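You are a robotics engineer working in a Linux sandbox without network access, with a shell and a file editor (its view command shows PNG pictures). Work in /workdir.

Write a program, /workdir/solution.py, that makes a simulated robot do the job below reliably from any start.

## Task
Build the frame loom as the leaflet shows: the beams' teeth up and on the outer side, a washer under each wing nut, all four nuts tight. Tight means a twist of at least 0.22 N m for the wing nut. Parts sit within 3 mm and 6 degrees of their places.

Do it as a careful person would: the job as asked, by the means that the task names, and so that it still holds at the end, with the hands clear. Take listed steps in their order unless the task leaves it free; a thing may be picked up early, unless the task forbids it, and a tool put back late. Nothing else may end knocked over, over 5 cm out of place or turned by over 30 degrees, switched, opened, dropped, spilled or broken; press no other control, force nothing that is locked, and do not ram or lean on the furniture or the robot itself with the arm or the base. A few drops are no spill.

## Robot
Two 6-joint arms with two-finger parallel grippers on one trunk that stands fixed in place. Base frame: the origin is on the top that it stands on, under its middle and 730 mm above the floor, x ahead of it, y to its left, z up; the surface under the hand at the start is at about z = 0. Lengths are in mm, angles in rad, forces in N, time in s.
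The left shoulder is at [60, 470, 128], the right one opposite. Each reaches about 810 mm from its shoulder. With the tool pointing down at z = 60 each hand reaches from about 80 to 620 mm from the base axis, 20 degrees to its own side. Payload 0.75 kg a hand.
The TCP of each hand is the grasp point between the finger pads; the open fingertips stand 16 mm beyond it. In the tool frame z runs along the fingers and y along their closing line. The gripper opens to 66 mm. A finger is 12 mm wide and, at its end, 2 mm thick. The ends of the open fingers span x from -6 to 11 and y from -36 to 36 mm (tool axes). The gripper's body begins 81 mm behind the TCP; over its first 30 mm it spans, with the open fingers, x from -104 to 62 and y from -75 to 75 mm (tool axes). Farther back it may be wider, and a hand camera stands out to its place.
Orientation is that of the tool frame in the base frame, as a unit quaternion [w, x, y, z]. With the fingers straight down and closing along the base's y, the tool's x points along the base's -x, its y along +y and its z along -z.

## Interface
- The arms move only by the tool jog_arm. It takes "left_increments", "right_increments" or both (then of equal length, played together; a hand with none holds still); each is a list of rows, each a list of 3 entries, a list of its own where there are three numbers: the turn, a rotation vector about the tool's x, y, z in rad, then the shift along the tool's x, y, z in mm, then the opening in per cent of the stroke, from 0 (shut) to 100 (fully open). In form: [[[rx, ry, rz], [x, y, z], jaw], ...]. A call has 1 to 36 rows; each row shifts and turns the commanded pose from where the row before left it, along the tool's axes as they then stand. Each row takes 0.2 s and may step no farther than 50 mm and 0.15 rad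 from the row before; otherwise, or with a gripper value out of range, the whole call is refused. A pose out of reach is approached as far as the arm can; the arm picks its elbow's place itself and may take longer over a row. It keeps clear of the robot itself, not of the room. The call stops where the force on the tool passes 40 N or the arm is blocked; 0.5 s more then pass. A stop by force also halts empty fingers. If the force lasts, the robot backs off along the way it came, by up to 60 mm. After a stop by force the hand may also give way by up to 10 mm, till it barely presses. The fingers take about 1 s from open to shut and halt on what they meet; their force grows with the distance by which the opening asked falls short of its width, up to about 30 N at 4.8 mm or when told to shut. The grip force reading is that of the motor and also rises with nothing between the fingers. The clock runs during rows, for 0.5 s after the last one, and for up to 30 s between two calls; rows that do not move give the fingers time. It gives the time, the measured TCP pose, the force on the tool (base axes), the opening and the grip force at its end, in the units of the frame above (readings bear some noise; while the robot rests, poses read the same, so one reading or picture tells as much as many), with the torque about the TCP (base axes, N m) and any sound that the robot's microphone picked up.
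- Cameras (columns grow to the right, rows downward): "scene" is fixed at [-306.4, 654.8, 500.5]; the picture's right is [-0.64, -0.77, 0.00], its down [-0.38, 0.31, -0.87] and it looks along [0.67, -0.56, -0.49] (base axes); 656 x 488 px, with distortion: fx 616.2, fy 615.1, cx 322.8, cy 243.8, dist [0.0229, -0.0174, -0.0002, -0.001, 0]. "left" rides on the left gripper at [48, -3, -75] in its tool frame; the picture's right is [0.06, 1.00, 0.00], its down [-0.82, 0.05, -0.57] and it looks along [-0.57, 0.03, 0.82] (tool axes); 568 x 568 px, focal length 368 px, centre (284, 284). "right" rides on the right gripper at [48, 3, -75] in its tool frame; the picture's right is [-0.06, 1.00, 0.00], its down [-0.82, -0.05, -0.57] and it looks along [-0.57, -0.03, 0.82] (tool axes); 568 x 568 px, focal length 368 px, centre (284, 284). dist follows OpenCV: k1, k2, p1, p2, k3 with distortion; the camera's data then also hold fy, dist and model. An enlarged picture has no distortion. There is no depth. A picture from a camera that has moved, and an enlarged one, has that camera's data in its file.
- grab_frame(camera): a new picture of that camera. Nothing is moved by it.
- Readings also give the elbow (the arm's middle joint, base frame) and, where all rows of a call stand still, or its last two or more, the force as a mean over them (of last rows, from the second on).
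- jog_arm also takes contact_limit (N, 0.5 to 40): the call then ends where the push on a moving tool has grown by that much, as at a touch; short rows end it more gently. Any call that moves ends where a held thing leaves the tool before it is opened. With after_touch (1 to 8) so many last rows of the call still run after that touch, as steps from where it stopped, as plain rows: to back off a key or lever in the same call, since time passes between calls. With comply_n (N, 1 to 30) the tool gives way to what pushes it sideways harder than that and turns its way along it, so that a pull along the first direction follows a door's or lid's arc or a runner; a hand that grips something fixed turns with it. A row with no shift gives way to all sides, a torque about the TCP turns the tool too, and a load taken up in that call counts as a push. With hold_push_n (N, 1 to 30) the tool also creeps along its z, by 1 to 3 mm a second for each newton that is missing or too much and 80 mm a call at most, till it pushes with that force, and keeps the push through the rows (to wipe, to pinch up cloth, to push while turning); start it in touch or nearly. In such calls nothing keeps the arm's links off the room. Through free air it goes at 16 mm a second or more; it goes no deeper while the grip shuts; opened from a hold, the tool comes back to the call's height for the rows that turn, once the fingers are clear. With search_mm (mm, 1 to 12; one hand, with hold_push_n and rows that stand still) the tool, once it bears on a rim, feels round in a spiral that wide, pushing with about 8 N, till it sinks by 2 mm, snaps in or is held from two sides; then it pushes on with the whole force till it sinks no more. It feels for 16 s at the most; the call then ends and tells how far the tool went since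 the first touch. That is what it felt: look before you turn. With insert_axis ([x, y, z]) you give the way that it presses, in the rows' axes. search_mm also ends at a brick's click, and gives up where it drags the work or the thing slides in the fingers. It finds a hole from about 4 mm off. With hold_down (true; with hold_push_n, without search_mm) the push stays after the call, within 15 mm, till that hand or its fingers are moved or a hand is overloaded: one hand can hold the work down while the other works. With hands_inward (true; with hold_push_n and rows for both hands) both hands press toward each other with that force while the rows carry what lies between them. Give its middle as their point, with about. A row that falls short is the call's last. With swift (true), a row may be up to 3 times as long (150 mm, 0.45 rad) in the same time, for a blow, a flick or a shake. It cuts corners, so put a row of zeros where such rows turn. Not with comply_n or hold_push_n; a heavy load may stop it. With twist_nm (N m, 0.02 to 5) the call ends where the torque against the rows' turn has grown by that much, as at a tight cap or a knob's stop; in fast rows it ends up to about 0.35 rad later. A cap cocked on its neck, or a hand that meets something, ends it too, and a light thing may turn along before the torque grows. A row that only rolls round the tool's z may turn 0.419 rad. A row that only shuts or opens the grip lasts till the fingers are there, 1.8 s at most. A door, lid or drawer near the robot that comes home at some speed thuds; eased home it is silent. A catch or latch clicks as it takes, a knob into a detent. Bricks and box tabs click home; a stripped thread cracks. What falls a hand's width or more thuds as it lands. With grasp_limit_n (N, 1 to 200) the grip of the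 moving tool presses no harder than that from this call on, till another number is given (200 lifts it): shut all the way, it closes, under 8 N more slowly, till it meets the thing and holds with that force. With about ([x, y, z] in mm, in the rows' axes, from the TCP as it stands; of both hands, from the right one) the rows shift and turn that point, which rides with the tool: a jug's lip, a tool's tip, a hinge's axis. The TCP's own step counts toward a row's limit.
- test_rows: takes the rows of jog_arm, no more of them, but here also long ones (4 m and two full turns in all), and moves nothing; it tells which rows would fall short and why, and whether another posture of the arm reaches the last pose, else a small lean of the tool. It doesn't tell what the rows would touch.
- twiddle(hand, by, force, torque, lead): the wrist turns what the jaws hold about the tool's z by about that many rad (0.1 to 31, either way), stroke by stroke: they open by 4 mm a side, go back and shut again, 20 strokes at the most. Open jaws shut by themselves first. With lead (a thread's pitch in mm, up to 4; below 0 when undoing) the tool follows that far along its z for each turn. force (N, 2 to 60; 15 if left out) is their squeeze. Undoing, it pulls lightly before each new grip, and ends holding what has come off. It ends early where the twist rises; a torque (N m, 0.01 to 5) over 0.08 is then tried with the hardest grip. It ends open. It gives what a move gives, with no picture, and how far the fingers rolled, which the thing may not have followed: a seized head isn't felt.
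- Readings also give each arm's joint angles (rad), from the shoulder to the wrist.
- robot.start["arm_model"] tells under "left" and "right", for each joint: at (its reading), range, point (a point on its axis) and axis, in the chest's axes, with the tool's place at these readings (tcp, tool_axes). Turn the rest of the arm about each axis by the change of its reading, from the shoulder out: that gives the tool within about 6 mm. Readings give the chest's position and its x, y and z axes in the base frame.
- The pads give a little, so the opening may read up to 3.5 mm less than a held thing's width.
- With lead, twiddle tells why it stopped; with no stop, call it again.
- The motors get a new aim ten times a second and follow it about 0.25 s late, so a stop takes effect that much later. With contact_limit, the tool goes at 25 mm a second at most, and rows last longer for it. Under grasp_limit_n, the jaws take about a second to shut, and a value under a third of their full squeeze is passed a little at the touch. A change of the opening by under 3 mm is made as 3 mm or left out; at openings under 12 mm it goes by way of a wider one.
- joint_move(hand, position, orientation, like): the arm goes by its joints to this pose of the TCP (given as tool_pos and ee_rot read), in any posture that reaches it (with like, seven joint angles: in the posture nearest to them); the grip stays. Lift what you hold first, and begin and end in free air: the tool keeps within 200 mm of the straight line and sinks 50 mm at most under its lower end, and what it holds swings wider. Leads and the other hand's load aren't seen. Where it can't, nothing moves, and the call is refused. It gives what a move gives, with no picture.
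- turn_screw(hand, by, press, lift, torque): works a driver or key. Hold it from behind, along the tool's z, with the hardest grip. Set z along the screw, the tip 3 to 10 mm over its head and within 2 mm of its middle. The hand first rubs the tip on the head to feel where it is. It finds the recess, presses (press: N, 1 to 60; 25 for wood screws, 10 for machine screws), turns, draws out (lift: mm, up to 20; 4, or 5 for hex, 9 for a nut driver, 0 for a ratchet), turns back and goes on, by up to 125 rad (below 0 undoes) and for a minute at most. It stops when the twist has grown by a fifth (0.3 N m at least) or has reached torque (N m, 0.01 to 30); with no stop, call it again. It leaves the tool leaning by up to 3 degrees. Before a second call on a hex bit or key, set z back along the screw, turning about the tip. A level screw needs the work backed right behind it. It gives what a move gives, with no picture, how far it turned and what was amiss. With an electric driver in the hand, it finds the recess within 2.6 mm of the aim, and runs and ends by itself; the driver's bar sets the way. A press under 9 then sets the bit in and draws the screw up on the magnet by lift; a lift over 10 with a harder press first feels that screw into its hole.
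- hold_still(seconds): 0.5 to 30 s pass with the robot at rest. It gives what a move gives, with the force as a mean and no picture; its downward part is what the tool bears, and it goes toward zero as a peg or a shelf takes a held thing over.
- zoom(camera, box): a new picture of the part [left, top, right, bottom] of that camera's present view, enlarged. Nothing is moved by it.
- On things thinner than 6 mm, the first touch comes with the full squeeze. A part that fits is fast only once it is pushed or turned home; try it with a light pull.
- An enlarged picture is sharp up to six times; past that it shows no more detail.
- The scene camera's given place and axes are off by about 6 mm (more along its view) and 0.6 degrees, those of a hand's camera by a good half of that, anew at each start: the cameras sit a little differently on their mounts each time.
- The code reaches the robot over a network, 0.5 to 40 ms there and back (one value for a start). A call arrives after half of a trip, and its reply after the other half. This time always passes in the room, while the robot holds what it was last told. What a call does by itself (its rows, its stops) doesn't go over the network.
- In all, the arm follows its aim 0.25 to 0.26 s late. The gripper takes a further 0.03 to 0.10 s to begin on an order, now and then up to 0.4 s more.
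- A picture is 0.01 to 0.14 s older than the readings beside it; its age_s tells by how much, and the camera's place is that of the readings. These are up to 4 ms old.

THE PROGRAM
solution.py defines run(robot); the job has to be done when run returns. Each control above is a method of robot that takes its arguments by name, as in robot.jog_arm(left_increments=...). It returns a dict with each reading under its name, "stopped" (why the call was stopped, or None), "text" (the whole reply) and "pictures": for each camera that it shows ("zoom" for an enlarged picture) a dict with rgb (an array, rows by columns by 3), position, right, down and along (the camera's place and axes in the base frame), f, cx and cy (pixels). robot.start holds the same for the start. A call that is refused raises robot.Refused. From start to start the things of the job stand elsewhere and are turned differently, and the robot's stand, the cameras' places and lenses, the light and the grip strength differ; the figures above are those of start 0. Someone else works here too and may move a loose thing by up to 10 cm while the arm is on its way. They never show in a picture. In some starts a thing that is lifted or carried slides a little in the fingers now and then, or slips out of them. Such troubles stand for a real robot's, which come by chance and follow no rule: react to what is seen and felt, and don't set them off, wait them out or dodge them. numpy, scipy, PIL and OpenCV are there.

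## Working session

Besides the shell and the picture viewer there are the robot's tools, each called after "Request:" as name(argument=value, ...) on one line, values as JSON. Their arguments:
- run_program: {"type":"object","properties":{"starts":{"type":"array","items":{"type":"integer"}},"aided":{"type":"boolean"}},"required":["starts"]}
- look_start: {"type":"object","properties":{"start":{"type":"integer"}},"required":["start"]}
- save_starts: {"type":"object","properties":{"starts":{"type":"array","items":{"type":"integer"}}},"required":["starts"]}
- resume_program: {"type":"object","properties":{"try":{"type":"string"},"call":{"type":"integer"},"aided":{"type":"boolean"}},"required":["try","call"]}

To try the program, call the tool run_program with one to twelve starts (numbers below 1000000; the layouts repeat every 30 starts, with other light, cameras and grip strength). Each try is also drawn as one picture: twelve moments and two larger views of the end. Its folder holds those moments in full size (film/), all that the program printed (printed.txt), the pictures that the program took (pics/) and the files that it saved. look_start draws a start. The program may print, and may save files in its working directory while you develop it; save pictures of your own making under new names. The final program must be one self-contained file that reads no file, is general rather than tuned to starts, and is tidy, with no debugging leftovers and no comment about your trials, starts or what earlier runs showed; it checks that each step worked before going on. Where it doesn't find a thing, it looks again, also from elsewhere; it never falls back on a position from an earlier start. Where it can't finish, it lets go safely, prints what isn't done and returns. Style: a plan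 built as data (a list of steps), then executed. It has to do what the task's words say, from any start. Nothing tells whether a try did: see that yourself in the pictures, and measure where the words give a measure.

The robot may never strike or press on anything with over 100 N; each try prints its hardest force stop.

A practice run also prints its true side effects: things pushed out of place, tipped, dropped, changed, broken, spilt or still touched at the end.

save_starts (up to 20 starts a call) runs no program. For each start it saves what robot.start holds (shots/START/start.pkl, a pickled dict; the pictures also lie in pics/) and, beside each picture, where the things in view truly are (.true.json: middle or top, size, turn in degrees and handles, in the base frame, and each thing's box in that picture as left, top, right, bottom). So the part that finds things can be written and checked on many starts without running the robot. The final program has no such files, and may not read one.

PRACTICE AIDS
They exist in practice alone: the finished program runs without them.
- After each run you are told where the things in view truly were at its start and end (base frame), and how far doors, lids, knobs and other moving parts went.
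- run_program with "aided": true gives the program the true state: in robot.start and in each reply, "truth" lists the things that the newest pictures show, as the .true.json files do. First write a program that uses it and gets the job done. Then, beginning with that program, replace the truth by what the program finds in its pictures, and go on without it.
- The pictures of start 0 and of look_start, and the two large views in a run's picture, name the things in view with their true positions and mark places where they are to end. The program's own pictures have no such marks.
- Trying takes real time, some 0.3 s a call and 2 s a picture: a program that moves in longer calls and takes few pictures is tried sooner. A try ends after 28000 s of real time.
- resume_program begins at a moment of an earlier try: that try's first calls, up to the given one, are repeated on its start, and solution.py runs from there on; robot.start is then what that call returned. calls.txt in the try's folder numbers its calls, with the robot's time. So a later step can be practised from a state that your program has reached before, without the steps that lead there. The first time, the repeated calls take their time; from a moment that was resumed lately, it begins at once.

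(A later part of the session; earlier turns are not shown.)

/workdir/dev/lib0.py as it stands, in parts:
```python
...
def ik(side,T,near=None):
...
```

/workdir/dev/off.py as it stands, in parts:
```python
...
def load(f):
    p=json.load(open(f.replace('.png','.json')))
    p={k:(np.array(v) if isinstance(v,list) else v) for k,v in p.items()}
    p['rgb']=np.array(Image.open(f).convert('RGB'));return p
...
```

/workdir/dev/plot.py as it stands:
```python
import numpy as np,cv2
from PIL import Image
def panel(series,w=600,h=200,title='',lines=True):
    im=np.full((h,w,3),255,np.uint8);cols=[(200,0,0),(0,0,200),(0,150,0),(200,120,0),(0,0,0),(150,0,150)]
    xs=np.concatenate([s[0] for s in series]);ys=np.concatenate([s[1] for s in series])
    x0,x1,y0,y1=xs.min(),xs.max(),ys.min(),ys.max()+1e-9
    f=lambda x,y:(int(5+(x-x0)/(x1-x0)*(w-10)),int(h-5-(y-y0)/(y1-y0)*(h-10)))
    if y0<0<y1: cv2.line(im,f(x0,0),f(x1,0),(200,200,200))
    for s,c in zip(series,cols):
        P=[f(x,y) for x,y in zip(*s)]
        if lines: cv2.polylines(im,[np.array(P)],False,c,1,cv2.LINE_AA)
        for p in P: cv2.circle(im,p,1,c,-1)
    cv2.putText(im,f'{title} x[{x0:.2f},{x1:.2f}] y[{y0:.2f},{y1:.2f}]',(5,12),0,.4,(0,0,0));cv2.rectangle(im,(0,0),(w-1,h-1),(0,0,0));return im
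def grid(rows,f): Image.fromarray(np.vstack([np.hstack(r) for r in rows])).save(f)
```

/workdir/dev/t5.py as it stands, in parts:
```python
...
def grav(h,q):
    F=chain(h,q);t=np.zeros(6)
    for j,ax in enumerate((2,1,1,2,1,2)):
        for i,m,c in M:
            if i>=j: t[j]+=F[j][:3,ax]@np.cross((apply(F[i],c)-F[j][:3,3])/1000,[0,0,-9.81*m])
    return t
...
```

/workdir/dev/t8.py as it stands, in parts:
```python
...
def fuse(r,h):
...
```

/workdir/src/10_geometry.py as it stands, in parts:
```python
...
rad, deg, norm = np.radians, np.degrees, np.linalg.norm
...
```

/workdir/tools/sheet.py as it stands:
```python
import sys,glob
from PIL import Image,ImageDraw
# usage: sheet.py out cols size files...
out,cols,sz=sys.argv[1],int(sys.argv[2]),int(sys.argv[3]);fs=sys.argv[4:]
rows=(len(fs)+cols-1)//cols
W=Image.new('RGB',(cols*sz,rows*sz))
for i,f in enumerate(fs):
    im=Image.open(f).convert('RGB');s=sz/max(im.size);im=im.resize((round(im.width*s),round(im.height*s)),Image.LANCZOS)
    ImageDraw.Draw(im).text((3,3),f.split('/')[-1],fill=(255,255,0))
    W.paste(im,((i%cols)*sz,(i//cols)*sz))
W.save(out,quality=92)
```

```bash
cd /workdir; cat dev/refine.py dev/t1.py dev/off.py dev/t5.py dev/t6.py dev/t8.py; cat solution.py; cat tools/tab.py; python tools/tab.py | head -80
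```

```text
def refine(make,P,free,items,rounds=4,reaches=(4,3),sig=3.0):
    """items: list of dict(views=[..],T=..,spread=..,guess=..,blockers=..)"""
    P=dict(P);P00=dict(P)
    for it in range(rounds):
        s=make(P);ds={}
        for k in free:
            for e in (1e-4,-1e-4):
                ds[k]=(make({**P,k:P[k]+e}),e)
                if len(ds[k][0].X)==len(s.X): break
        A=np.zeros((len(free),)*2);b=np.zeros(len(free));R=[]
        for o in items:
            r=fit(s,o['guess'],o['spread'],o['views'],reaches,o.get('blockers',()),start=o['T'])
            if r is None: continue
            o['T']=T=r['T'];o['r']=r;R.append((r['rms'],r['share']))
            M=[];J=[];K=[];W=[]
            for e in r['edges']:
                m,j=misses(e,T);eye=apply(inv(T),e['view'].T[:3,3])
                K.append(np.array([(m-misses({**e,'X':ds[k][0].outline(eye,e['k'])[0]},T)[0])/ds[k][1] for k in free]).T)
                M.append(m);J.append(j);W.append(e['weight']/(1+(m/(reaches[-1]*.3))**2)**2)
            M,J,K,W=map(np.concatenate,(M,J,K,W));pr=np.linalg.inv(o['spread'])
            Hi=np.linalg.inv(J.T*W@J+pr);KJ=K.T*W@J
            A+=K.T*W@K-KJ@Hi@KJ.T;b+=K.T*W@M-KJ@Hi@(J.T*W@M+pr@gap(T,o['guess']))
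        d=np.linalg.solve(A+np.eye(len(free))/sig**2,b+np.array([P00[k]-P[k] for k in free])/sig**2)
        for k,x in zip(free,d): P[k]+=x
        print('rms,share',np.mean(R,0).round(3),' '.join(f'{k}={P[k]:.2f}' for k in free))
    return P
import sys; sys.path.insert(0,'/workdir/dev')
from off import load,save
import pickle,glob,json,time
exec(open('/workdir/src/10_geometry.py').read());exec(open('/workdir/dev/shapes0.py').read())
np.set_printoptions(precision=2,suppress=True,linewidth=160)
WOOD,STEEL,BRASS=0,1,2
def frame(P):
    s=Shape(1.0)
    for y in (-85,85):
        s.box(0,y,P['L'],P['W'],0,P['H'],WOOD,P['bev'])
        for x in (-P['bx'],P['bx']): s.post(x,y,P['br'],P['H'],P['bh'],STEEL,.5)
        for x in (P['p0'],P['p1'],P['p2']): s.post(x,y,P['pr'],P['H'],P['ph'],BRASS,.5)
    for x in (-P['cx'],P['cx']): s.box(x,0,P['cw'],150,P['c0'],P['ch'],WOOD,P['bev'])
    return s.done()
P0=dict(L=300,W=28,H=18,bev=1,bx=130,br=3,bh=45,p0=-60,p1=2,p2=48,pr=3,ph=30,cx=95,cw=28,ch=10,c0=0)
def camT(p): return pose(np.array([p['right'],p['down'],p['along']]).T,p['position'])
def px(p,Xc): return Xc[:,:2]/Xc[:,2:]*p['f']+[p['cx']-.5,p['cy']-.5]
def draw(p,s,Tco,im=None,col=(0,255,0),k=1):
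    im=cv2.resize(p['rgb'],None,fx=k,fy=k,interpolation=cv2.INTER_CUBIC) if im is None else im
    eye=inv(Tco)[:3,3];X,o,v=s.outline(eye);X=X[v];v=~s.hides(eye,X,s.owner[v]);Xc=apply(Tco,X[v]);Xc=Xc[Xc[:,2]>5]
    for u in np.round((px(p,Xc)+.5)*k-.5).astype(int):
        if 0<=u[0]<im.shape[1] and 0<=u[1]<im.shape[0]: im[u[1],u[0]]=col
    return im
if __name__=='__main__':
    s=frame(P0);ims=[]
    for run,F in (('007_start3',(382,146,91)),('007_start20',(416,133,-92))):
        fs=sorted(glob.glob(f'runs/{run}/pics/*t.png'))[2:]
        for f in fs[0:60:15]:
            p=load(f);ims.append(draw(p,s,inv(camT(p))@flat(F[0],F[1],rad(F[2]))))
    save(cv2.resize(np.vstack([np.hstack(ims[:4]),np.hstack(ims[4:])]),None,fx=.85,fy=.85,interpolation=cv2.INTER_AREA),'tmp/a.jpg')
import sys; sys.path.insert(0,'/workdir/dev')
from lib0 import *
import json,glob
from PIL import Image
def load(f):
    p=json.load(open(f.replace('.png','.json')))
    p={k:(np.array(v) if isinstance(v,list) else v) for k,v in p.items()}
    p['rgb']=np.array(Image.open(f).convert('RGB'));return p
def rect(p,c,yaw,z,w,h,s,grid=10):
    u,v=np.meshgrid((np.arange(int(w*s))+.5)/s-w/2,h/2-(np.arange(int(h*s))+.5)/s)
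    X=np.stack([u,v,0*u],-1)@Rz(np.radians(yaw)).T+[c[0],c[1],z]
    m=(proj(p,X)-.5).astype(np.float32)
    im=cv2.remap(p['rgb'],m[...,0],m[...,1],cv2.INTER_CUBIC)
    o=im.copy()
    for x in range(-int(w/2/grid)*grid,int(w/2)+1,grid):
        cv2.line(o,(int((x+w/2)*s),0),(int((x+w/2)*s),im.shape[0]),(0,255,255) if x%50==0 else (0,120,255),1)
    for y in range(-int(h/2/grid)*grid,int(h/2)+1,grid):
        cv2.line(o,(0,int((h/2-y)*s)),(im.shape[1],int((h/2-y)*s)),(0,255,255) if y%50==0 else (0,120,255),1)
    return cv2.addWeighted(im,.7,o,.3,0)
def save(im,f): Image.fromarray(im).save(f)
import sys; sys.path.insert(0,'/workdir/dev')
import lib0 as B
from lib0 import chain,fk,ik,readq,readT,jac
import pickle
from scipy.optimize import least_squares
exec(open('/workdir/src/10_geometry.py').read())
np.set_printoptions(precision=2,suppress=True,linewidth=170)
out=pickle.load(open('tmp/cal2.pkl','rb'))
# link masses (kg) and centres in link frames
M=[(1,0.79,(10,0,200)),(2,0.32,(0,0,105)),(3,0.41,(0,0,52)),(4,0.115,(0,0,45)),(5,0.62,(-5,0,20))]
def grav(h,q):
    F=chain(h,q);t=np.zeros(6)
    for j,ax in enumerate((2,1,1,2,1,2)):
        for i,m,c in M:
            if i>=j: t[j]+=F[j][:3,ax]@np.cross((apply(F[i],c)-F[j][:3,3])/1000,[0,0,-9.81*m])
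    return t
for run in out:
  for h in ('left','right'):
    D=[o for o in out[run] if o['L']['h']==h]
    for o in D:
        r=o['L']['last'];Tr=readT(r,h);o['mount']=inv(Tr)@o['read']
    mt=np.mean([o['mount'] for o in D],0);u,_,v=np.linalg.svd(mt[:3,:3]);mt[:3,:3]=u@v
    print(run,h,'mount',mt[:3,3],'sd',np.std([gap(mt,o['mount']) for o in D],0)*[1,1,1,57,57,57])
    prev=None
    for o in D:
        o['q']=ik(h,o['read']@inv(mt),readq(o['L']['last'],h));o['g']=grav(h,o['q']);o['qc']=ik(h,o['L']['cmd'][h],o['q'])
        o['dir']=np.zeros(6) if prev is None else np.clip((o['q']-prev)/.01,-1,1);prev=o['q']
    def res(x,use):
        R=[]
        for o in D:
            q=o['q']+x[:6]+use[0]*x[6:12]*o['g']+use[1]*x[12:18]*o['dir']+use[2]*x[27:33]*np.tanh(o['g']/.05)
            T=nudge(np.eye(4),np.r_[x[18:20],0,0,0,x[20]])@fk(h,q)@mt@nudge(np.eye(4),x[21:27])
            R.append(gap(T,o['Tc'])*[1,1,1,250,250,250])
        return np.array(R)
    pr=np.r_[[.05]*6,[.05]*6,[.02]*6,10,10,.02,[4]*3,[.006]*3,[.02]*6]
    print('   raw rms',np.sqrt((res(np.zeros(33),(0,0,0))**2).mean(0)))
    for use in ((0,0,0),(1,0,0),(1,1,0),(1,1,1)):
        s=least_squares(lambda x:np.r_[res(x,use).ravel()/.4,x/pr],np.zeros(33),x_scale=pr,loss='soft_l1')
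        x=s.x;print('  ',use,'rms',np.sqrt((res(x,use)**2).mean(0)))
    print('     off',deg(x[:6]),'comp',deg(x[6:12]),'dir',deg(x[12:18]),'play',deg(x[27:33]),'\n     base',x[18:20],deg(x[20]),'mount',x[21:24],deg(x[24:27]))
    G=np.array([o['g'] for o in D]);print('     g range',G.min(0),G.max(0))
exec(open('/workdir/dev/t5.py').read().split('for run in out:')[0])
def fk2(h,q,d):
    T=pose(rot_z(q[0]),B.SH[h])@pose(rot_y(q[1]))@pose(rot_y(q[2]),(59.55+d[0],d[1],300+d[2]))@pose(rot_z(q[3]),(d[3],0,200+d[4]))
    return T@pose(rot_y(q[4]),(0,0,100))@pose(rot_z(q[5]),(d[5],d[6],199.8))
blocks=dict(off=[.05]*6,base=[10,10,.02],mount=[4]*3+[.006]*3,comp=[.03]*6,bz=[3,.01,.01],link=[2]*7,gain=[.02]*6,ecc=[.01]*12,dir=[.01]*6,err=[.3]*6)
names=list(blocks);pr=np.concatenate([blocks[k] for k in names]);ix=dict(zip(names,np.split(np.arange(len(pr)),np.cumsum([len(blocks[k]) for k in names])[:-1])))
for run in out:
  for h in ('left','right'):
    D=[o for o in out[run] if o['L']['h']==h]
    mt=pose(None,(48,-3 if h=='left' else 3,-74.65))
    mt[:3,:3]=np.mean([(inv(readT(o['L']['last'],h))@o['read'])[:3,:3] for o in D],0);u,_,v=np.linalg.svd(mt[:3,:3]);mt[:3,:3]=u@v
    prev=None
    for o in D:
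        o['q']=ik(h,o['read']@inv(mt),readq(o['L']['last'],h));o['g']=grav(h,o['q']);o['qc']=ik(h,o['L']['cmd'][h],o['q'])
        o['dir']=np.zeros(6) if prev is None else np.clip((o['q']-prev)/.01,-1,1);prev=o['q']
    qm=np.mean([o['q'] for o in D],0)
    def res(x):
        R=[];g={k:x[ix[k]] for k in ix}
        for o in D:
            q=o['q']+g['off']+g['comp']*o['g']+g['dir']*o['dir']+g['gain']*(o['q']-qm)+g['ecc'][:6]*np.sin(o['q'])+g['ecc'][6:]*np.cos(o['q'])+g['err']*(o['qc']-o['q'])
            T=nudge(fk2(h,q,g['link']),np.zeros(6));T=shift(*B.SH[h])@nudge(np.eye(4),np.r_[g['base'][:2],g['bz'],g['base'][2]])@shift(*-B.SH[h])@T@mt@nudge(np.eye(4),g['mount'])
            R.append(gap(T,o['Tc'])*[1,1,1,250,250,250])
        return np.array(R)
    print(run,h)
    for use in ([],['comp'],['comp','bz'],['comp','link'],['comp','link','bz'],['comp','link','bz','dir','err'],['comp','link','bz','gain']):
        k=np.concatenate([ix[n] for n in ['off','base','mount']+use])
        def full(y):
            x=np.zeros(len(pr));x[k]=y;return x
        y=np.zeros(len(k))
        for it in range(7):
            r=res(full(y)).ravel()/.25
            if it<3: J=np.array([(res(full(y+1e-4*pr[k]*e)).ravel()/.25-r)/1e-4 for e in np.eye(len(k))]).T
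            w=1/(1+(r/3)**2) if it>1 else np.ones(len(r))
            y=y-pr[k]*np.linalg.solve(J.T*w@J+np.eye(len(k)),J.T*w@r+y/pr[k])
        x=full(y);print('  ',1.48*np.median(abs(res(x)),0),round((9*np.log1p((r/3)**2)).sum()+((y/pr[k])**2).sum()),use)
        if use==['comp','link','bz']: print('       link',x[ix['link']],'bz',x[ix['bz']]*[1,57,57],'comp',deg(x[ix['comp']]),'mount',x[ix['mount']][:3])
import sys; sys.path.insert(0,'/workdir/dev')
from lib0 import *
from plot import *
def fuse(r,h):
    q0=readq(r,h);q=q0.copy();T=readT(r,h)
    for i in range(2):
        F=chain(h,q);J=jac(h,q);e=F[2][:3,3]
        Je=np.zeros((3,6));Je[:,0]=np.cross([0,0,1],e-SH[h]);Je[:,1]=np.cross(F[1][:3,1],e-SH[h])
        A=np.vstack([J[:3]/.12,J[3:]/.001,Je/.12,np.eye(6)/.0007])
        y=np.r_[(T[:3,3]-F[-1][:3,3])/.12,logr(T[:3,:3]@F[-1][:3,:3].T)/.001,(r[h+'_elbow']-e)/.12,(q0-q)/.0007]
        q=q+np.linalg.lstsq(A,y,rcond=None)[0]
    return q,y
if __name__=='__main__':
  rows=[[] for j in range(6)];h='left'
  for s in (3,10,20):
    log=pickle.load(open(f'runs/009_start{s}/log.pkl','rb'))[-130:]
    Q=np.degrees([fuse(L['r'],h)[0] for L in log]);C=np.degrees([ik(h,L['cmd'][h]) for L in log]);m=C.mean(0)
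    Y=np.array([fuse(L['r'],h)[1] for L in log]);print(Y.mean(0),Y.std(0))
    for j in range(6): rows[j].append(panel([(np.arange(130),C[:,j]-m[j]),(np.arange(130),Q[:,j]-m[j])],620,170,f's{s} j{j}'))
  grid(rows,'tmp/a.png')
import sys,os; sys.path.insert(0,'/workdir/dev')
from lib0 import *
def run(robot):
    b=Bot(robot); mode=int(os.getcwd().split('start')[-1]); rng=np.random.default_rng(mode);h='left'
    b.move('right',down([330,-400,250]))
    T=down({3:[440,120,100],10:[300,330,90],20:[400,250,90]}[mode]);q0=ik(h,T)
    b.move(h,T)
    d=np.radians([.22,.65,.6,.2,.2,.3]);x=np.zeros(6);s=np.ones(6)
    for i in range(130):
        for j in range(6):
            if abs(x[j])>d[j]+np.radians(.6): s[j]=-np.sign(x[j]); x[j]+=s[j]*d[j]*rng.uniform(.5,2)
            x[j]+=s[j]*np.radians(rng.choice([0.03,.08,.15,.25]))
        b.play(h,[fk(h,q0+x)]*(1 if i<65 else 3))
import json,pickle,numpy as np
for s in range(30):
    th={}
    for c in ['scene','left','right']:
        for t in json.load(open(f'shots/{s}/pics/000_{c}.true.json'))['things']:
            th[(t['name'],tuple(t['centre']))]=t
    d=pickle.load(open(f'shots/{s}/start.pkl','rb'))
    print(s,'cam',d['pictures']['scene']['position'].round(0),'L',np.round(d['left_tool_pos']),'R',np.round(d['right_tool_pos']), 'sh',d['arm_model']['left']['point'][1])
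    o=''
    for k in sorted(th):
        t=th[k]
        if t['name']=='washer': continue
        nm={'loom frame':'F','warp beam':'B','heddle block':'K','heddle bar':'H','lease stick':'S','wing nut':'n','parts board':'P','leaflet':'L'}.get(t['name'],t['name'])
        o+=f" {nm}({t['centre'][0]:.0f},{t['centre'][1]:.0f}|{t['yaw']:.0f}"+(f" t{t['tilt']}" if (t['tilt']!=0 and nm!='n') or (nm=='n' and t['tilt']!=90) else '')+")"
    print('  ',o)
0 cam [-306.  655.  500.] L [327. 134. 212.] R [342. -81. 211.] sh [60.0, 470.0, 0.0]
    H(331,468|92) K(164,61|94) K(343,-306|170) S(141,254|-85) F(405,100|-92) P(421,-174|-86) B(321,314|-90) B(390,371|-90) n(204,-230|175) n(249,9|92) n(275,-212|120) n(549,-191|-97)
1 cam [129. 823. 688.] L [292. 201. 312.] R [342. -84. 239.] sh [60.0, 470.0, 0.0]
    H(358,476|66) K(199,16|-13) K(202,-67|84) L(635,98|-91) S(122,204|164) F(372,112|-94) P(410,-160|-90) B(399,312|-87) B(502,377|83) n(254,-219|10) n(296,-125|-48) n(389,-75|178)
2 cam [ -17.  -32. 1396.] L [319. 152. 269.] R [275. -87. 275.] sh [60.0, 470.0, 0.0]
    H(470,463|-113) K(201,-178|-124) K(239,174|-73) S(107,163|-126) F(388,82|-94) P(410,-160|-90) B(391,291|-82) B(415,367|-87) n(168,-55|-119) n(197,-107|58) n(279,-261|-147) n(468,-255|28)
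3 cam [ 103.  322. 1037.] L [276. 223. 320.] R [348. -49. 211.] sh [60.0, 470.0, 0.0]
    H(366,518|97) K(141,-48|-164) K(195,66|38) S(172,228|41) F(382,146|91) P(410,-110|-90) B(419,359|-93) B(453,432|-88) n(239,-208|6) n(285,-110|116) n(290,-175|98) n(533,-174|-149)
4 cam [  59.   95. 1016.] L [322. 267. 237.] R [346. -59. 211.] sh [60.0, 470.0, 0.0]
    H(304,499|-95) K(81,-110|-106) K(180,-82|-72) S(133,82|-82) F(367,141|-89) P(373,-146|-95) B(242,344|-89) B(348,420|-84) n(211,4|-149) n(232,-56|87) n(250,-203|-67) n(373,-197|-171)
5 cam [ -15. -669.  398.] L [330. 257. 280.] R [285. -34. 211.] sh [60.0, 470.0, 0.0]
    H(394,474|124) K(208,-67|163) K(618,-169|-81) S(121,195|1) F(379,117|85) P(377,-167|-105) B(223,201|-174) B(391,346|100) n(141,-80|132) n(149,9|-41) n(228,-202|-28) n(501,-248|36)
6 cam [ -16.  161. 1020.] L [337. 248. 214.] R [281. -61. 267.] sh [60.0, 470.0, 0.0]
    H(462,443|89) K(225,-263|-5) K(254,-83|-156) S(116,188|-152) F(353,128|-96) P(408,-165|-93) B(372,321|-90) B(390,371|-90) n(146,-10|76) n(185,51|-80) n(299,-242|53) n(363,-271|160)
7 cam [ 156. -732.  314.] L [287. 209. 312.] R [346. -64. 211.] sh [60.0, 470.0, 0.0]
    H(372,424|-84) K(140,-75|-27) K(218,11|-46) S(162,278|-164) F(381,114|-92) P(410,-160|-90) B(372,356|-89) B(472,301|-90) n(236,-138|-19) n(303,-137|-86) n(321,-81|171) n(441,-244|-25)
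8 cam [  41.  317. 1007.] L [377. 179. 211.] R [343. -80. 234.] sh [60.0, 470.0, 0.0]
    H(425,477|88) K(217,-245|179) K(225,-83|129) L(631,100|-91) S(124,30|22) F(389,99|-92) P(422,-150|-100) B(230,287|-4) B(424,396|-99) n(298,-192|18) n(402,-210|15) n(557,-189|109)
9 cam [  76.  336. 1039.] L [322. 146. 212.] R [280. -62. 267.] sh [60.0, 470.0, 0.0]
    H(392,486|-96) K(166,201|33) K(193,37|-93) L(632,87|-91) S(243,198|2) F(404,103|-93) P(361,-154|-93) B(379,294|-92) B(407,374|-88) n(194,-88|-17) n(264,93|9 t121) n(532,-190|-7)
10 cam [  44.  244. 1035.] L [307. 175. 269.] R [338. -97. 211.] sh [60.0, 470.0, 0.0]
    H(333,474|-69) K(116,139|-4) K(214,-39|30) L(625,23|-89) S(193,159|-169) F(396,110|-88) P(413,-132|-85) B(423,305|-87) B(458,381|-95) n(243,-136|-45) n(256,88|-111) n(269,-247|-105)
11 cam [ -76. -504. 1171.] L [326. 137. 244.] R [340. -90. 211.] sh [60.0, 470.0, 0.0]
    H(431,453|91) K(161,-113|-170) K(659,-179|110) S(137,84|159) F(383,101|-87) P(412,-166|-92) B(310,315|-84) B(379,392|-90) n(292,-180|-119) n(377,-77|-13) n(491,-176|44) n(496,-285|154)
12 cam [-1.000e+00  1.750e+02  1.004e+03] L [324. 141. 212.] R [ 326. -135.  240.] sh [60.0, 470.0, 0.0]
    H(304,441|-84) K(153,-4|31) K(235,-208|98) S(192,217|8) F(374,100|-94) P(425,-146|-88) B(370,376|-92) B(401,311|-92) n(175,-91|-167) n(186,-159|156) n(357,-257|99) n(523,-161|-174)
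13 cam [ 108.  151. 1038.] L [365. 205. 212.] R [ 325. -134.  212.] sh [60.0, 470.0, 0.0]
    H(384,431|-94) K(257,-172|-163) K(328,-315|-93) S(186,86|-19) F(363,79|-88) P(410,-160|-90) B(330,305|79) B(390,371|-90) n(160,-10|-92) n(199,-59|22) n(289,-238|-35) n(536,-183|-18)
14 cam [ -37.   56. 1030.] L [340. 244. 251.] R [350. -42. 210.] sh [60.0, 470.0, 0.0]
    H(336,482|-79) K(133,0|62) K(264,155|88) S(132,282|-47) F(396,214|-88) P(412,-60|-99) B(257,570|90) B(402,407|-93) n(226,28|-169) n(248,-140|28) n(473,-93|-129) n(486,-180|27)
15 cam [-348. -462.  343.] L [338. 246. 253.] R [339. -91. 211.] sh [60.0, 470.0, 0.0]
    H(406,508|-106) K(131,-214|-164) K(402,-230|-152) S(64,169|5) F(293,152|-84) P(369,-107|-82) B(337,359|86) B(428,422|-86) n(153,-147|83) n(278,-152|-110) n(401,-115|108) n(463,-128|-86 t79)
16 cam [ -93. -362.  725.] L [310. 282. 341.] R [344. -73. 210.] sh [60.0, 470.0, 0.0]
    H(384,542|111) K(87,57|-19) K(239,-37|-13) S(135,278|-139) F(348,164|-81) P(376,-147|-98) B(338,369|-89) B(377,435|-83) n(94,-86|173) n(129,-120|-27) n(211,-155|19) n(315,-68|-2 t80)
17 cam [  94.  -73. 1047.] L [312. 167. 259.] R [342. -76. 211.] sh [60.0, 470.0, 0.0]
    H(353,460|69) K(176,-38|-152) K(218,98|60) S(195,296|-138) F(393,123|-92) P(345,-140|-65) B(390,309|-90) B(395,361|-88) n(152,48|118) n(185,-236|168) n(429,-272|30) n(543,-195|107)
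18 cam [ 101.  141. 1094.] L [319. 271. 256.] R [348. -47. 210.] sh [60.0, 470.0, 0.0]
    H(313,472|75) K(163,-26|-22) K(228,25|-176) S(205,189|-4) F(397,94|-98) P(339,-164|-96) B(343,337|-97) B(490,397|179) n(197,93|-140) n(447,-288|-35) n(529,-274|-30) n(571,-198|-62)
19 cam [   8.  185. 1044.] L [322. 143. 212.] R [280. -63. 251.] sh [60.0, 470.0, 0.0]
    H(500,469|66) K(235,-140|45) K(504,-290|-10) S(265,400|75) F(394,126|-89) P(389,-149|-80) B(198,203|3) B(390,309|-90) n(196,-52|31) n(226,-254|-36) n(333,-84|-107 t110) n(352,-238|173)
20 cam [ 118.  213. 1027.] L [355. 220. 233.] R [341. -82. 211.] sh [60.0, 470.0, 0.0]
    H(412,421|-92) K(110,54|142) K(259,10|-146) S(157,272|99) F(416,133|-92) P(394,-115|-99) B(345,480|83) B(372,367|-88) n(192,-233|-50) n(197,-142|-98) n(237,-108|24) n(438,-176|-45)
21 cam [  1. 453. 902.] L [366. 200. 212.] R [344. -76. 210.] sh [60.0, 470.0, 0.0]
    H(389,424|-81) K(126,-145|-90) K(377,-284|7) L(622,95|-88) S(162,56|-61) F(395,104|-90) P(378,-153|-102) B(332,307|-86) B(526,363|-91) n(209,-83|150) n(254,-108|-99) n(552,-154|-115)
22 cam [ -33.  131. 1014.] L [315. 161. 273.] R [339. -92. 211.] sh [60.0, 470.0, 0.0]
    H(361,460|-105) K(114,22|138) K(253,-277|-115) S(148,225|-35) F(378,88|-84) P(410,-160|-90) B(360,301|-92) B(371,372|-91) n(239,72|90) n(303,-142|-3) n(354,-222|-122) n(454,-268|-155)
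23 cam [-291. -464.  422.] L [304. 289. 300.] R [286.  -8. 210.] sh [60.0, 470.0, 0.0]
    H(340,439|-102) K(189,-138|24) K(246,-196|-16) S(123,254|141) F(354,160|-97) P(351,-95|-91) B(348,359|-90) B(493,514|85) n(115,97|180) n(171,-39|-60) n(366,-173|78) n(467,-105|59)
24 cam [-279. -498.  366.] L [288. 206. 287.] R [ 336. -104.  245.] sh [60.0, 470.0, 0.0]
    H(406,447|-80) K(122,-116|84) K(276,-264|-52) S(184,60|-170) F(402,106|-86) P(434,-158|-93) B(393,320|-90) B(440,374|-94) n(202,-103|112) n(243,-125|-95) n(263,16|-78) n(381,-79|-155 t130)
25 cam [ 103.  150. 1013.] L [304. 181. 258.] R [ 319. -151.  244.] sh [60.0, 470.0, 0.0]
    H(347,433|-83) K(103,-120|-68) K(261,118|-64) S(166,110|166) F(406,71|-90) P(366,-173|-91) B(357,291|-91) B(474,362|-95) n(237,48|-163) n(282,-250|151) n(397,-215|94) n(522,-197|94)
26 cam [-201. -557.  331.] L [356. 283. 257.] R [341. -85. 211.] sh [60.0, 470.0, 0.0]
    H(442,538|89) K(131,65|-13) K(211,-124|132) S(183,331|157) F(401,131|-87) P(404,-113|-92) B(352,366|86) B(408,424|-88) n(215,157|138) n(245,-49|21) n(441,-141|171) n(444,-212|166)
27 cam [ 114.  112. 1077.] L [298. 191. 255.] R [339. -96. 246.] sh [60.0, 470.0, 0.0]
    H(397,479|68) K(206,43|151) K(269,-185|-4) S(123,131|110) F(405,107|-93) P(413,-164|-98) B(382,308|-87) B(417,385|-90) n(143,-99|27) n(204,-24|-51) n(283,-87|158) n(420,-268|178)
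28 cam [ 111.  225. 1024.] L [317. 156. 250.] R [ 270. -101.  269.] sh [60.0, 470.0, 0.0]
    H(362,455|-79) K(166,-24|33) K(273,-280|83) S(173,162|84) F(401,101|-95) P(399,-165|-86) B(359,303|-91) B(525,375|-81) n(177,-121|-141) n(205,-238|58) n(306,-183|-153 t95) n(524,-205|-101)
29 cam [  91.  162. 1060.] L [312. 166. 277.] R [ 319. -150.  234.] sh [60.0, 470.0, 0.0]
    H(390,355|95) K(89,57|166) K(184,-157|-61) S(130,182|-107) F(382,93|-95) P(367,-161|-79) B(378,483|-84) B(390,290|-88) n(223,57|135) n(232,-18|-107) n(438,-284|72) n(573,-179|18)
```

View /workdir/start0/pics/000_scene.png

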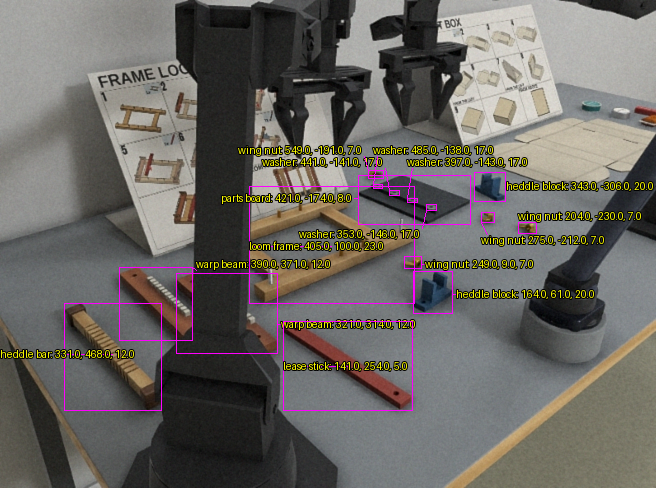

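```bash
cd /workdir; ls runs/006_start13/pics tmp | head -150; cat shots/0/pics/000_scene.true.json | head -c 2500
```

```text
runs/006_start13/pics:
000_left.json
000_left.png
000_right.json
000_right.png
000_scene.json
000_scene.png
003_zoom.json
003_zoom.png
004_zoom.json
004_zoom.png
007_left.json
007_left.png
009_left.json
009_left.png
011_left.json
011_left.png
014_left.json
014_left.png
016_left.json
016_left.png
018_left.json
018_left.png
022_right.json
022_right.png
023_zoom.json
023_zoom.png
025_right.json
025_right.png
026_zoom.json
026_zoom.png
029_right.json
029_right.png
030_zoom.json
030_zoom.png
032_right.json
032_right.png
033_zoom.json
033_zoom.png
035_right.json
035_right.png

tmp:
a.jpg
a.png
b.jpg
cal.pkl
cal2.pkl
sheet0.jpg
sheet1.jpg
{"time_s": 0.0, "things": [{"name": "loom frame", "centre": [405.0, 100.0, 23.0], "size": [300.0, 198.0, 45.0], "yaw": -92.0, "tilt": 0, "foot_top_z": [0.0, 45.0], "box": [249, 186, 414, 303]}, {"name": "warp beam", "centre": [321.0, 314.0, 12.0], "size": [30.0, 210.0, 23.0], "yaw": -90.0, "tilt": 0, "foot_top_z": [0.0, 23.0], "box": [176, 273, 277, 353]}, {"name": "warp beam", "centre": [390.0, 371.0, 12.0], "size": [30.0, 210.0, 23.0], "yaw": -90.0, "tilt": 0, "foot_top_z": [0.0, 23.0], "box": [119, 267, 192, 340]}, {"name": "washer", "centre": [353.0, -146.0, 17.0], "size": [18.0, 18.0, 2.0], "yaw": 94.0, "tilt": 0, "foot_top_z": [16.0, 18.0], "box": [426, 204, 436, 210]}, {"name": "washer", "centre": [397.0, -143.0, 17.0], "size": [18.0, 18.0, 2.0], "yaw": 94.0, "tilt": 0, "foot_top_z": [16.0, 18.0], "box": [407, 198, 417, 202]}, {"name": "washer", "centre": [441.0, -141.0, 17.0], "size": [18.0, 18.0, 2.0], "yaw": 94.0, "tilt": 0, "foot_top_z": [16.0, 18.0], "box": [389, 190, 399, 195]}, {"name": "washer", "centre":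 [485.0, -138.0, 17.0], "size": [18.0, 18.0, 2.0], "yaw": 94.0, "tilt": 0, "foot_top_z": [16.0, 18.0], "box": [373, 184, 382, 188]}, {"name": "heddle block", "centre": [164.0, 61.0, 20.0], "size": [64.0, 20.0, 40.0], "yaw": 94.0, "tilt": 0, "foot_top_z": [0.0, 40.0], "box": [413, 271, 452, 313]}, {"name": "heddle block", "centre": [343.0, -306.0, 20.0], "size": [64.0, 20.0, 40.0], "yaw": 170.0, "tilt": 0, "foot_top_z": [0.0, 40.0], "box": [474, 172, 505, 201]}, {"name": "heddle bar", "centre": [331.0, 468.0, 12.0], "size": [24.0, 222.0, 24.0], "yaw": 92.0, "tilt": 0, "foot_top_z": [0.0, 24.0], "box": [64, 303, 161, 410]}, {"name": "lease stick", "centre": [141.0, 254.0, 5.0], "size": [20.0, 200.0, 9.0], "yaw": -85.0, "tilt": 0, "foot_top_z": [0.0, 9.0], "box": [283, 321, 412, 410]}, {"name": "wing nut", "centre": [204.0, -230.0, 7.0], "size": [35.0, 14.0, 18.0], "yaw": 175.0, "tilt": 90, "foot_top_z": [0.0, 14.0], "box": [518, 222, 536, 233]}, {"name": "wing nut", "centre": [549.0, -191.0, 7.0], "size": [35.0, 14.0, 18.0], "yaw": -97.0, "tilt": 90, "foot_top_z": [0.0, 14.0], "box": [368, 170, 383, 178]}, {"name": "wing nut", "centre": [275.0, -212.0, 7.0], "size": [35.0, 14.0, 18.0], "yaw": 120.0, "tilt": 90, "foot_top_z": [0.0, 14.0], "box": [481, 212, 494, 222]}, {"name": "wing nut", "centre": [249.0, 9.0, 7.0], "size": [35.0, 14.0, 18.0], "yaw": 92.0, "tilt": 90, "foot_top_z": [0.0, 14.0], "box": [404, 256, 421, 268]}, {"name": "parts boa
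```

```bash
cd /workdir; python tools/sheet.py tmp/a.jpg 3 568 runs/006_start13/pics/{003_zoom,009_left,023_zoom,026_zoom,030_zoom,033_zoom}.png; python tools/sheet.py tmp/b.jpg 3 500 runs/006_start13/pics/{004_zoom,007_left,011_left,014_left,016_left,018_left}.png
```

```text
(no output)
```

View /workdir/tmp/a.jpg

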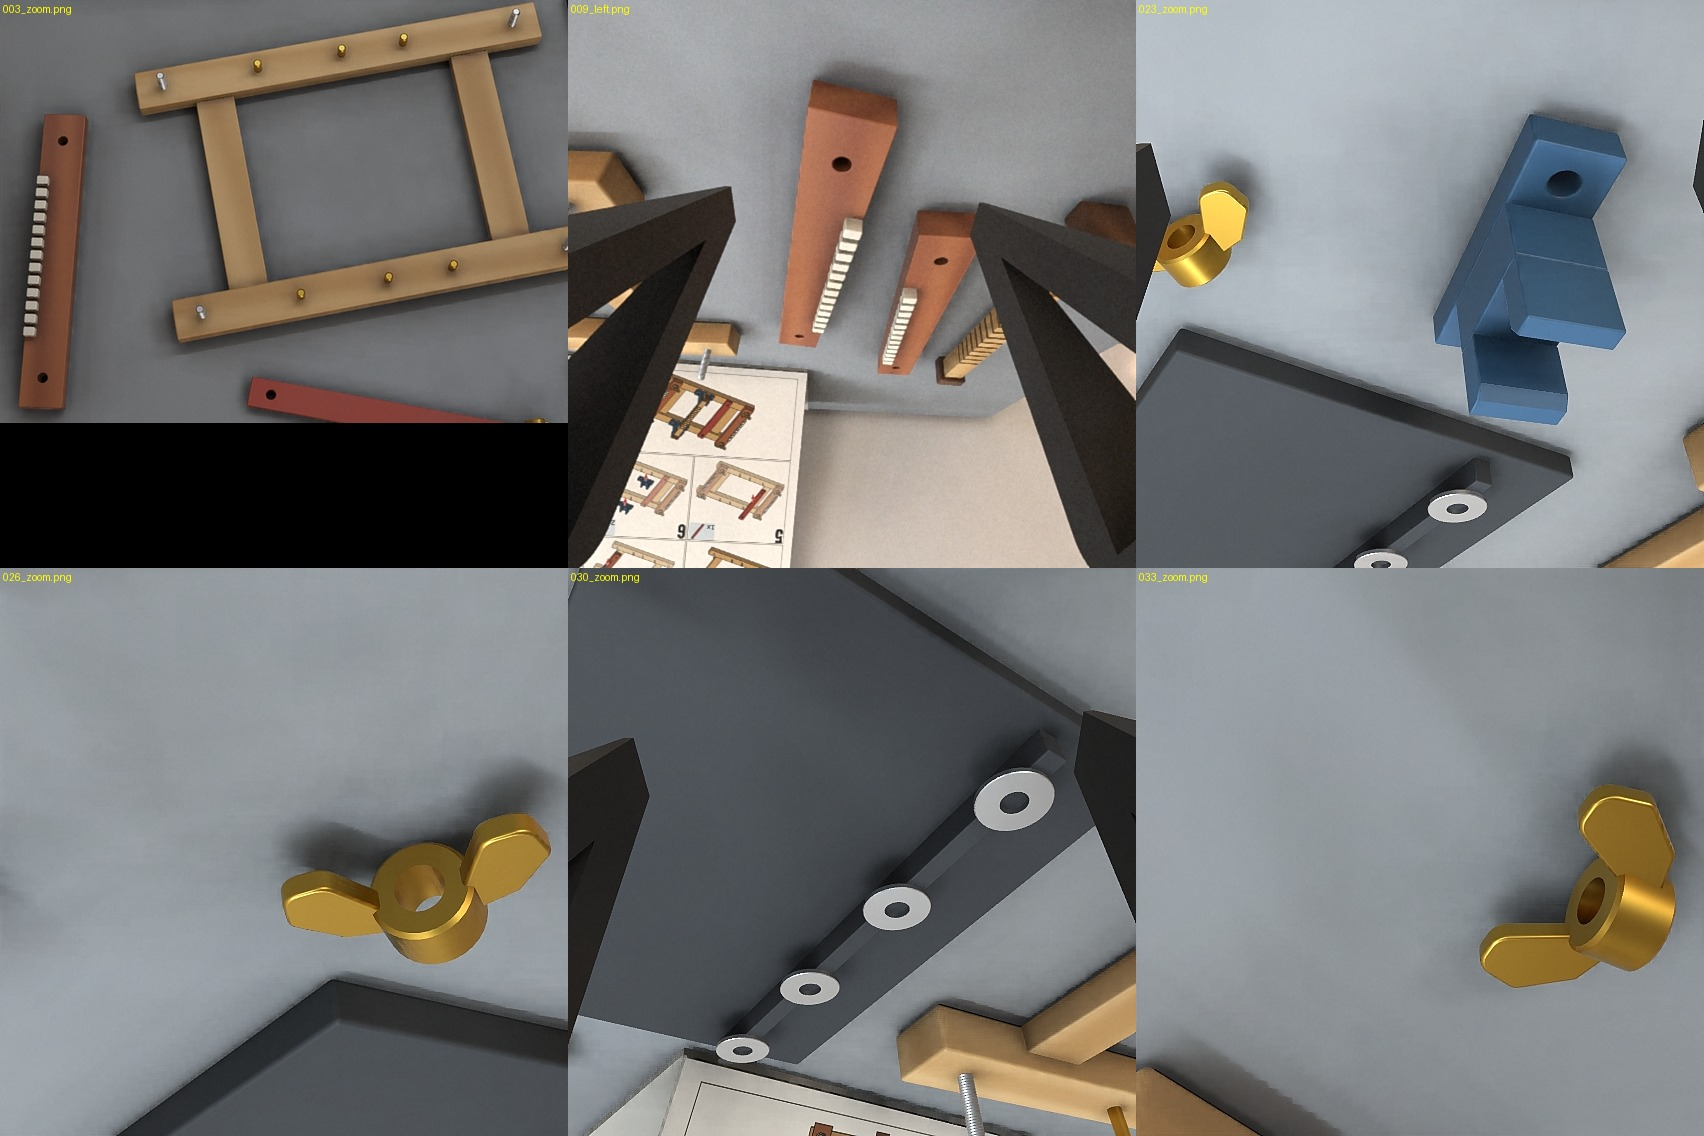

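View /workdir/tmp/b.jpg

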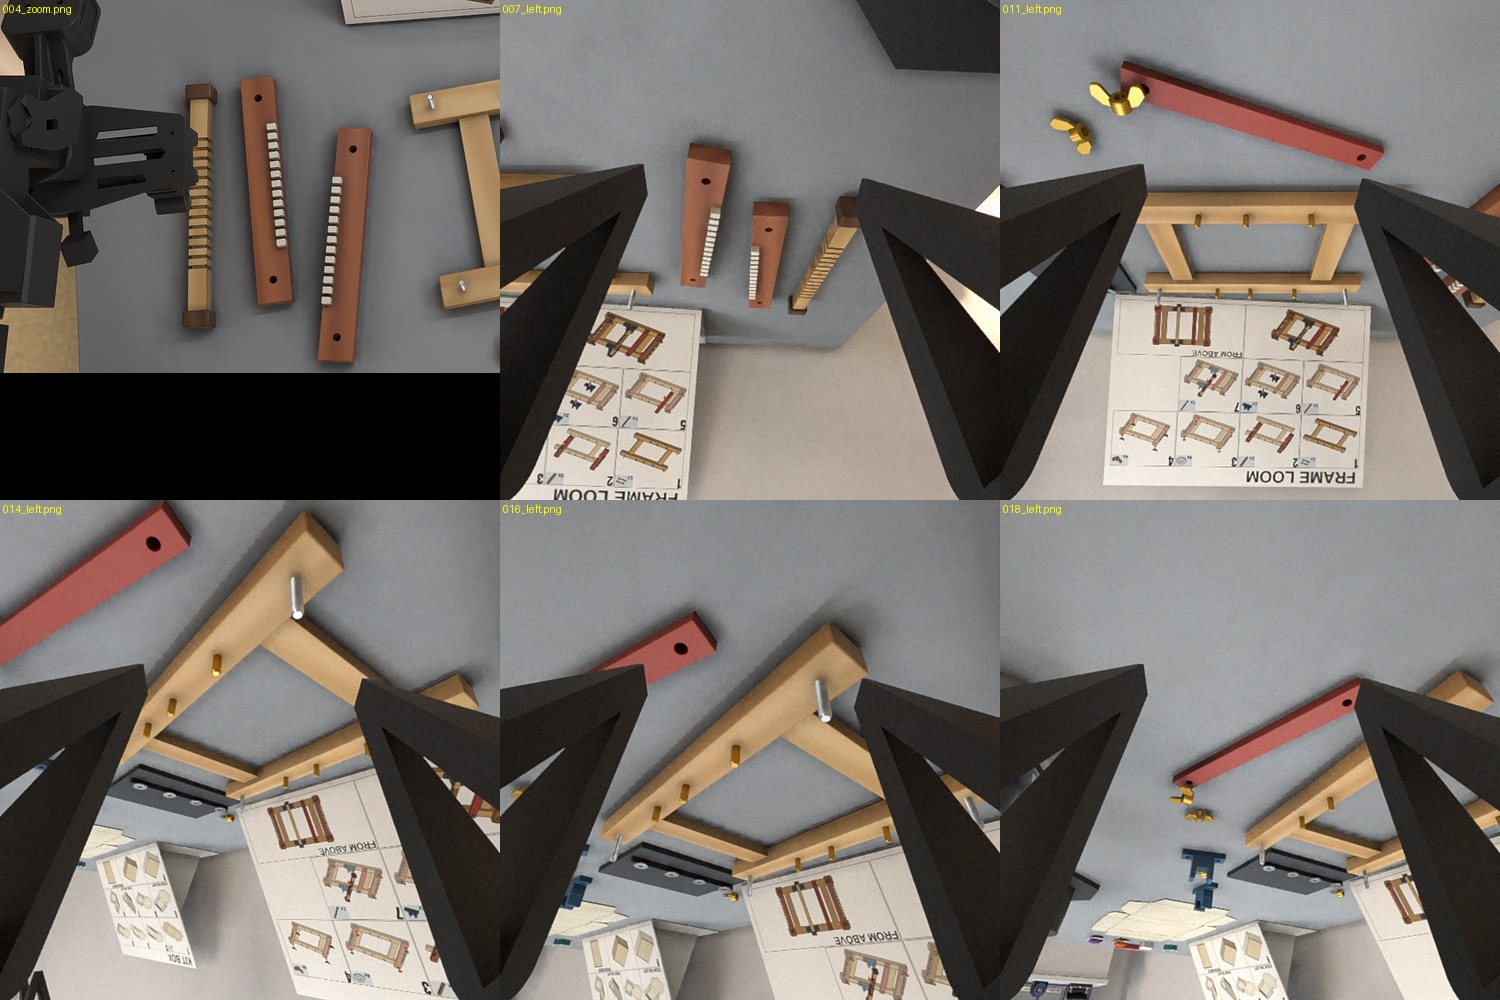

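```bash
cd /workdir; cat > dev/t11.py <<'E'
exec(open('/workdir/dev/t5.py').read().split('for run in out:')[0])
from t8 import fuse
for run in ('007_start3','007_start10','007_start20'):
  log=pickle.load(open(f'runs/{run}/log.pkl','rb'))
  for h in ('left','right'):
    Q=[];C=[]
    for L in log:
        if L['kind']=='jog' and L['h']==h:
            q=fuse(L['r'],h)[0];c=ik(h,L['cmd'][h],q)
            if c is None: continue
            Q.append(q);C.append(c)
    Q=np.array(Q);C=np.array(C);G=np.array([grav(h,q) for q in Q])[1:];D=np.sign(np.diff(Q,axis=0));big=abs(np.diff(Q,axis=0))>rad(3);lag=deg(C-Q)[1:]
    print(run,h,len(lag))
    for j,others in enumerate(([3],[4],[4],[],[],[3])):
        k=big[:,j];A=np.c_[np.ones(len(lag)),D[:,j],lag[:,others]]
        if j in(1,2): A=np.c_[A,G[:,j]-G[:,j].mean(),D[:,j]*(G[:,j]-G[:,j].mean())]
        if j in(3,4): A=np.c_[A,D[:,[0] if j==3 else [1,2]],G[:,j]]
        x=np.linalg.lstsq(A[k],lag[k,j],rcond=None)[0];r=lag[k,j]-A[k]@x
        print('   ',j,k.sum(),x,'res %.3f'%(1.48*np.median(abs(r))),'sd %.2f'%lag[k,j].std(),'G %.2f %.2f'%(G[:,j].mean(),G[:,j].std()))
E
python dev/t11.py; sed -n 1,12p runs/007_start3/calls.txt | cut -c1-300; python - <<'E'
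import pickle
d=pickle.load(open('/workdir/shots/0/start.pkl','rb'));print(d.keys());print(d['arm_model']['left']);print(d['chest position'] if 'chest position' in d else '')
E
```

```text
007_start3 left 43
    0 25 [ 0.02  0.21 -0.29] res 0.146 sd 0.24 G 0.00 0.00
    1 24 [-0.12  0.39  1.25 -0.09 -0.1 ] res 0.282 sd 0.56 G 5.09 1.31
    2 25 [-0.18  0.28 -0.95 -1.04  0.5 ] res 0.184 sd 0.44 G 3.45 0.13
    3 22 [-0.03  0.12  0.16 -0.1 ] res 0.163 sd 0.25 G -0.06 0.15
    4 26 [ 0.02  0.08 -0.09 -0.08  0.03] res 0.233 sd 0.23 G 0.02 0.13
    5 25 [-0.03  0.4  -0.48] res 0.190 sd 0.40 G 0.00 0.00
007_start3 right 29
    0 15 [ 0.06  0.13 -0.63] res 0.199 sd 0.21 G 0.00 0.00
    1 13 [ 0.06  0.67  0.84 -0.14 -0.08] res 0.371 sd 0.66 G 6.37 0.84
    2 15 [-0.27  0.36 -1.51 -2.79 -1.63] res 0.304 sd 0.55 G 3.57 0.11
    3 16 [ 0.21  0.02  0.18 -0.2 ] res 0.107 sd 0.21 G 0.04 0.16
    4 13 [ 0.27  0.05  0.05  0.01 -0.38] res 0.062 sd 0.22 G 0.11 0.12
    5 18 [ 0.17  0.26 -0.87] res 0.205 sd 0.32 G 0.00 0.00
007_start10 left 43
    0 22 [-0.03  0.19 -0.3 ] res 0.146 sd 0.22 G 0.00 0.00
    1 23 [ 0.01  0.39  0.26 -0.08 -0.01] res 0.310 sd 0.50 G 5.41 0.99
    2 24 [-0.31  0.4  -0.53 -1.48 -0.05] res 0.247 sd 0.56 G 3.45 0.12
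    3 24 [ 0.07  0.13  0.14 -0.01] res 0.198 sd 0.31 G -0.06 0.16
    4 24 [ 0.05  0.07 -0.   -0.05 -0.03] res 0.201 sd 0.20 G 0.01 0.09
    5 24 [-0.17  0.3  -0.41] res 0.222 sd 0.37 G 0.00 0.00
007_start10 right 29
    0 15 [-0.03  0.17 -0.35] res 0.109 sd 0.21 G 0.00 0.00
    1 17 [-0.28  0.6   0.56 -0.26  0.22] res 0.180 sd 0.73 G 6.28 0.94
    2 22 [-0.04  0.36 -1.2  -0.71  0.37] res 0.162 sd 0.58 G 3.55 0.13
    3 13 [ 0.38 -0.02 -0.01 -1.25] res 0.140 sd 0.19 G 0.08 0.14
    4 18 [ 0.31  0.03 -0.15 -0.06 -1.28] res 0.310 sd 0.38 G 0.07 0.13
    5 15 [-0.03  0.36 -0.26] res 0.157 sd 0.40 G -0.00 0.00
007_start20 left 43
    0 24 [ 0.13  0.16 -0.45] res 0.141 sd 0.26 G 0.00 0.00
    1 26 [-0.24  0.49  0.08 -0.14  0.07] res 0.221 sd 0.45 G 4.91 1.45
    2 26 [-0.01  0.36 -0.78 -0.44  0.24] res 0.180 sd 0.47 G 3.52 0.11
    3 23 [-0.11  0.02  0.16 -1.18] res 0.180 sd 0.29 G -0.07 0.17
    4 26 [-0.14 -0.04 -0.14 -0.07  0.3 ] res 0.261 sd 0.32 G 0.06 0.09
    5 27 [ 0.04  0.18 -0.48] res 0.282 sd 0.29 G -0.00 0.00
007_start20 right 29
    0 16 [ 0.16  0.08 -0.59] res 0.088 sd 0.18 G 0.00 0.00
    1 15 [-0.09  0.74  0.48 -0.16  0.01] res 0.202 sd 0.74 G 6.30 1.04
    2 16 [-0.21  0.4  -1.1  -0.97  0.08] res 0.265 sd 0.69 G 3.55 0.12
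    3 14 [ 0.36 -0.06 -0.12  0.24] res 0.245 sd 0.23 G 0.06 0.15
    4 17 [-0.12  0.02 -0.13 -0.23  0.35] res 0.332 sd 0.28 G 0.12 0.12
    5 17 [-0.    0.34 -0.52] res 0.141 sd 0.41 G 0.00 0.00
1 3.1 s jog_arm
2 5.5 s jog_arm
3 5.5 s grab_frame
4 7.6 s jog_arm
5 7.6 s grab_frame
6 10.9 s jog_arm
7 10.9 s grab_frame
8 12.8 s jog_arm
9 12.8 s grab_frame
10 13.9 s jog_arm
11 13.9 s grab_frame
12 15.0 s jog_arm
dict_keys(['stopped', 'text', 'clock', 'left_tool_pos', 'left_ee_rot', 'left_force', 'left_torque', 'left_opening', 'left_grasp_force', 'left_joint angles', 'left_elbow', 'right_tool_pos', 'right_ee_rot', 'right_force', 'right_torque', 'right_opening', 'right_grasp_force', 'right_joint angles', 'right_elbow', 'chest position', 'chest axes', 'pictures', 'arm_model'])
{'at': [0.89989, 0.25901, 0.0, 1.28317, 0.00087, 1.62228, 0.89466], 'range': [[-3.05433, 3.05433], [-1.81514, 1.22173], [0.0, 0.0], [0.03491, 3.10669], [-3.05433, 3.05433], [-1.8326, 2.19911], [-3.05433, 3.05433]], 'point': [[60.0, 470.0, -48.0], [60.0, 470.0, 0.0], [60.0, 470.0, 0.0], [143.5, 364.7, 274.8], [267.8, 208.1, 280.5], [330.0, 129.8, 283.4], [328.4, 131.6, 178.7]], 'axis': [[0.0, 0.0, -1.0], [0.7833, 0.6216, 0.0], [0.0, 0.0, 0.0], [0.7833, 0.6216, 0.0], [-0.6214, 0.783, -0.0287], [0.7833, 0.6216, -0.0008], [0.0148, -0.0174, 0.9997]], 'slides': [False, False, False, False, False, False, False], 'tcp': [327.1, 133.3, 83.7], 'tool_axes': [[-0.9999, 0.0044, 0.0141], [0.0046, 0.9998, 0.0173], [-0.014, 0.0174, -0.9998]]}
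[-0.0, 0.1, 128.2]
```

```bash
cd /workdir; ls runs/007_start3/pics/*.png | tail -12; python tools/sheet.py tmp/a.jpg 3 568 $(ls runs/007_start3/pics/*.png | tail -6)
```

```text
runs/007_start3/pics/147_right.png
runs/007_start3/pics/149_right.png
runs/007_start3/pics/152_right.png
runs/007_start3/pics/154_right.png
runs/007_start3/pics/156_right.png
runs/007_start3/pics/158_right.png
runs/007_start3/pics/162_right.png
runs/007_start3/pics/164_right.png
runs/007_start3/pics/165_zoom.png
runs/007_start3/pics/167_right.png
runs/007_start3/pics/168_zoom.png
runs/007_start3/pics/171_right.png
```

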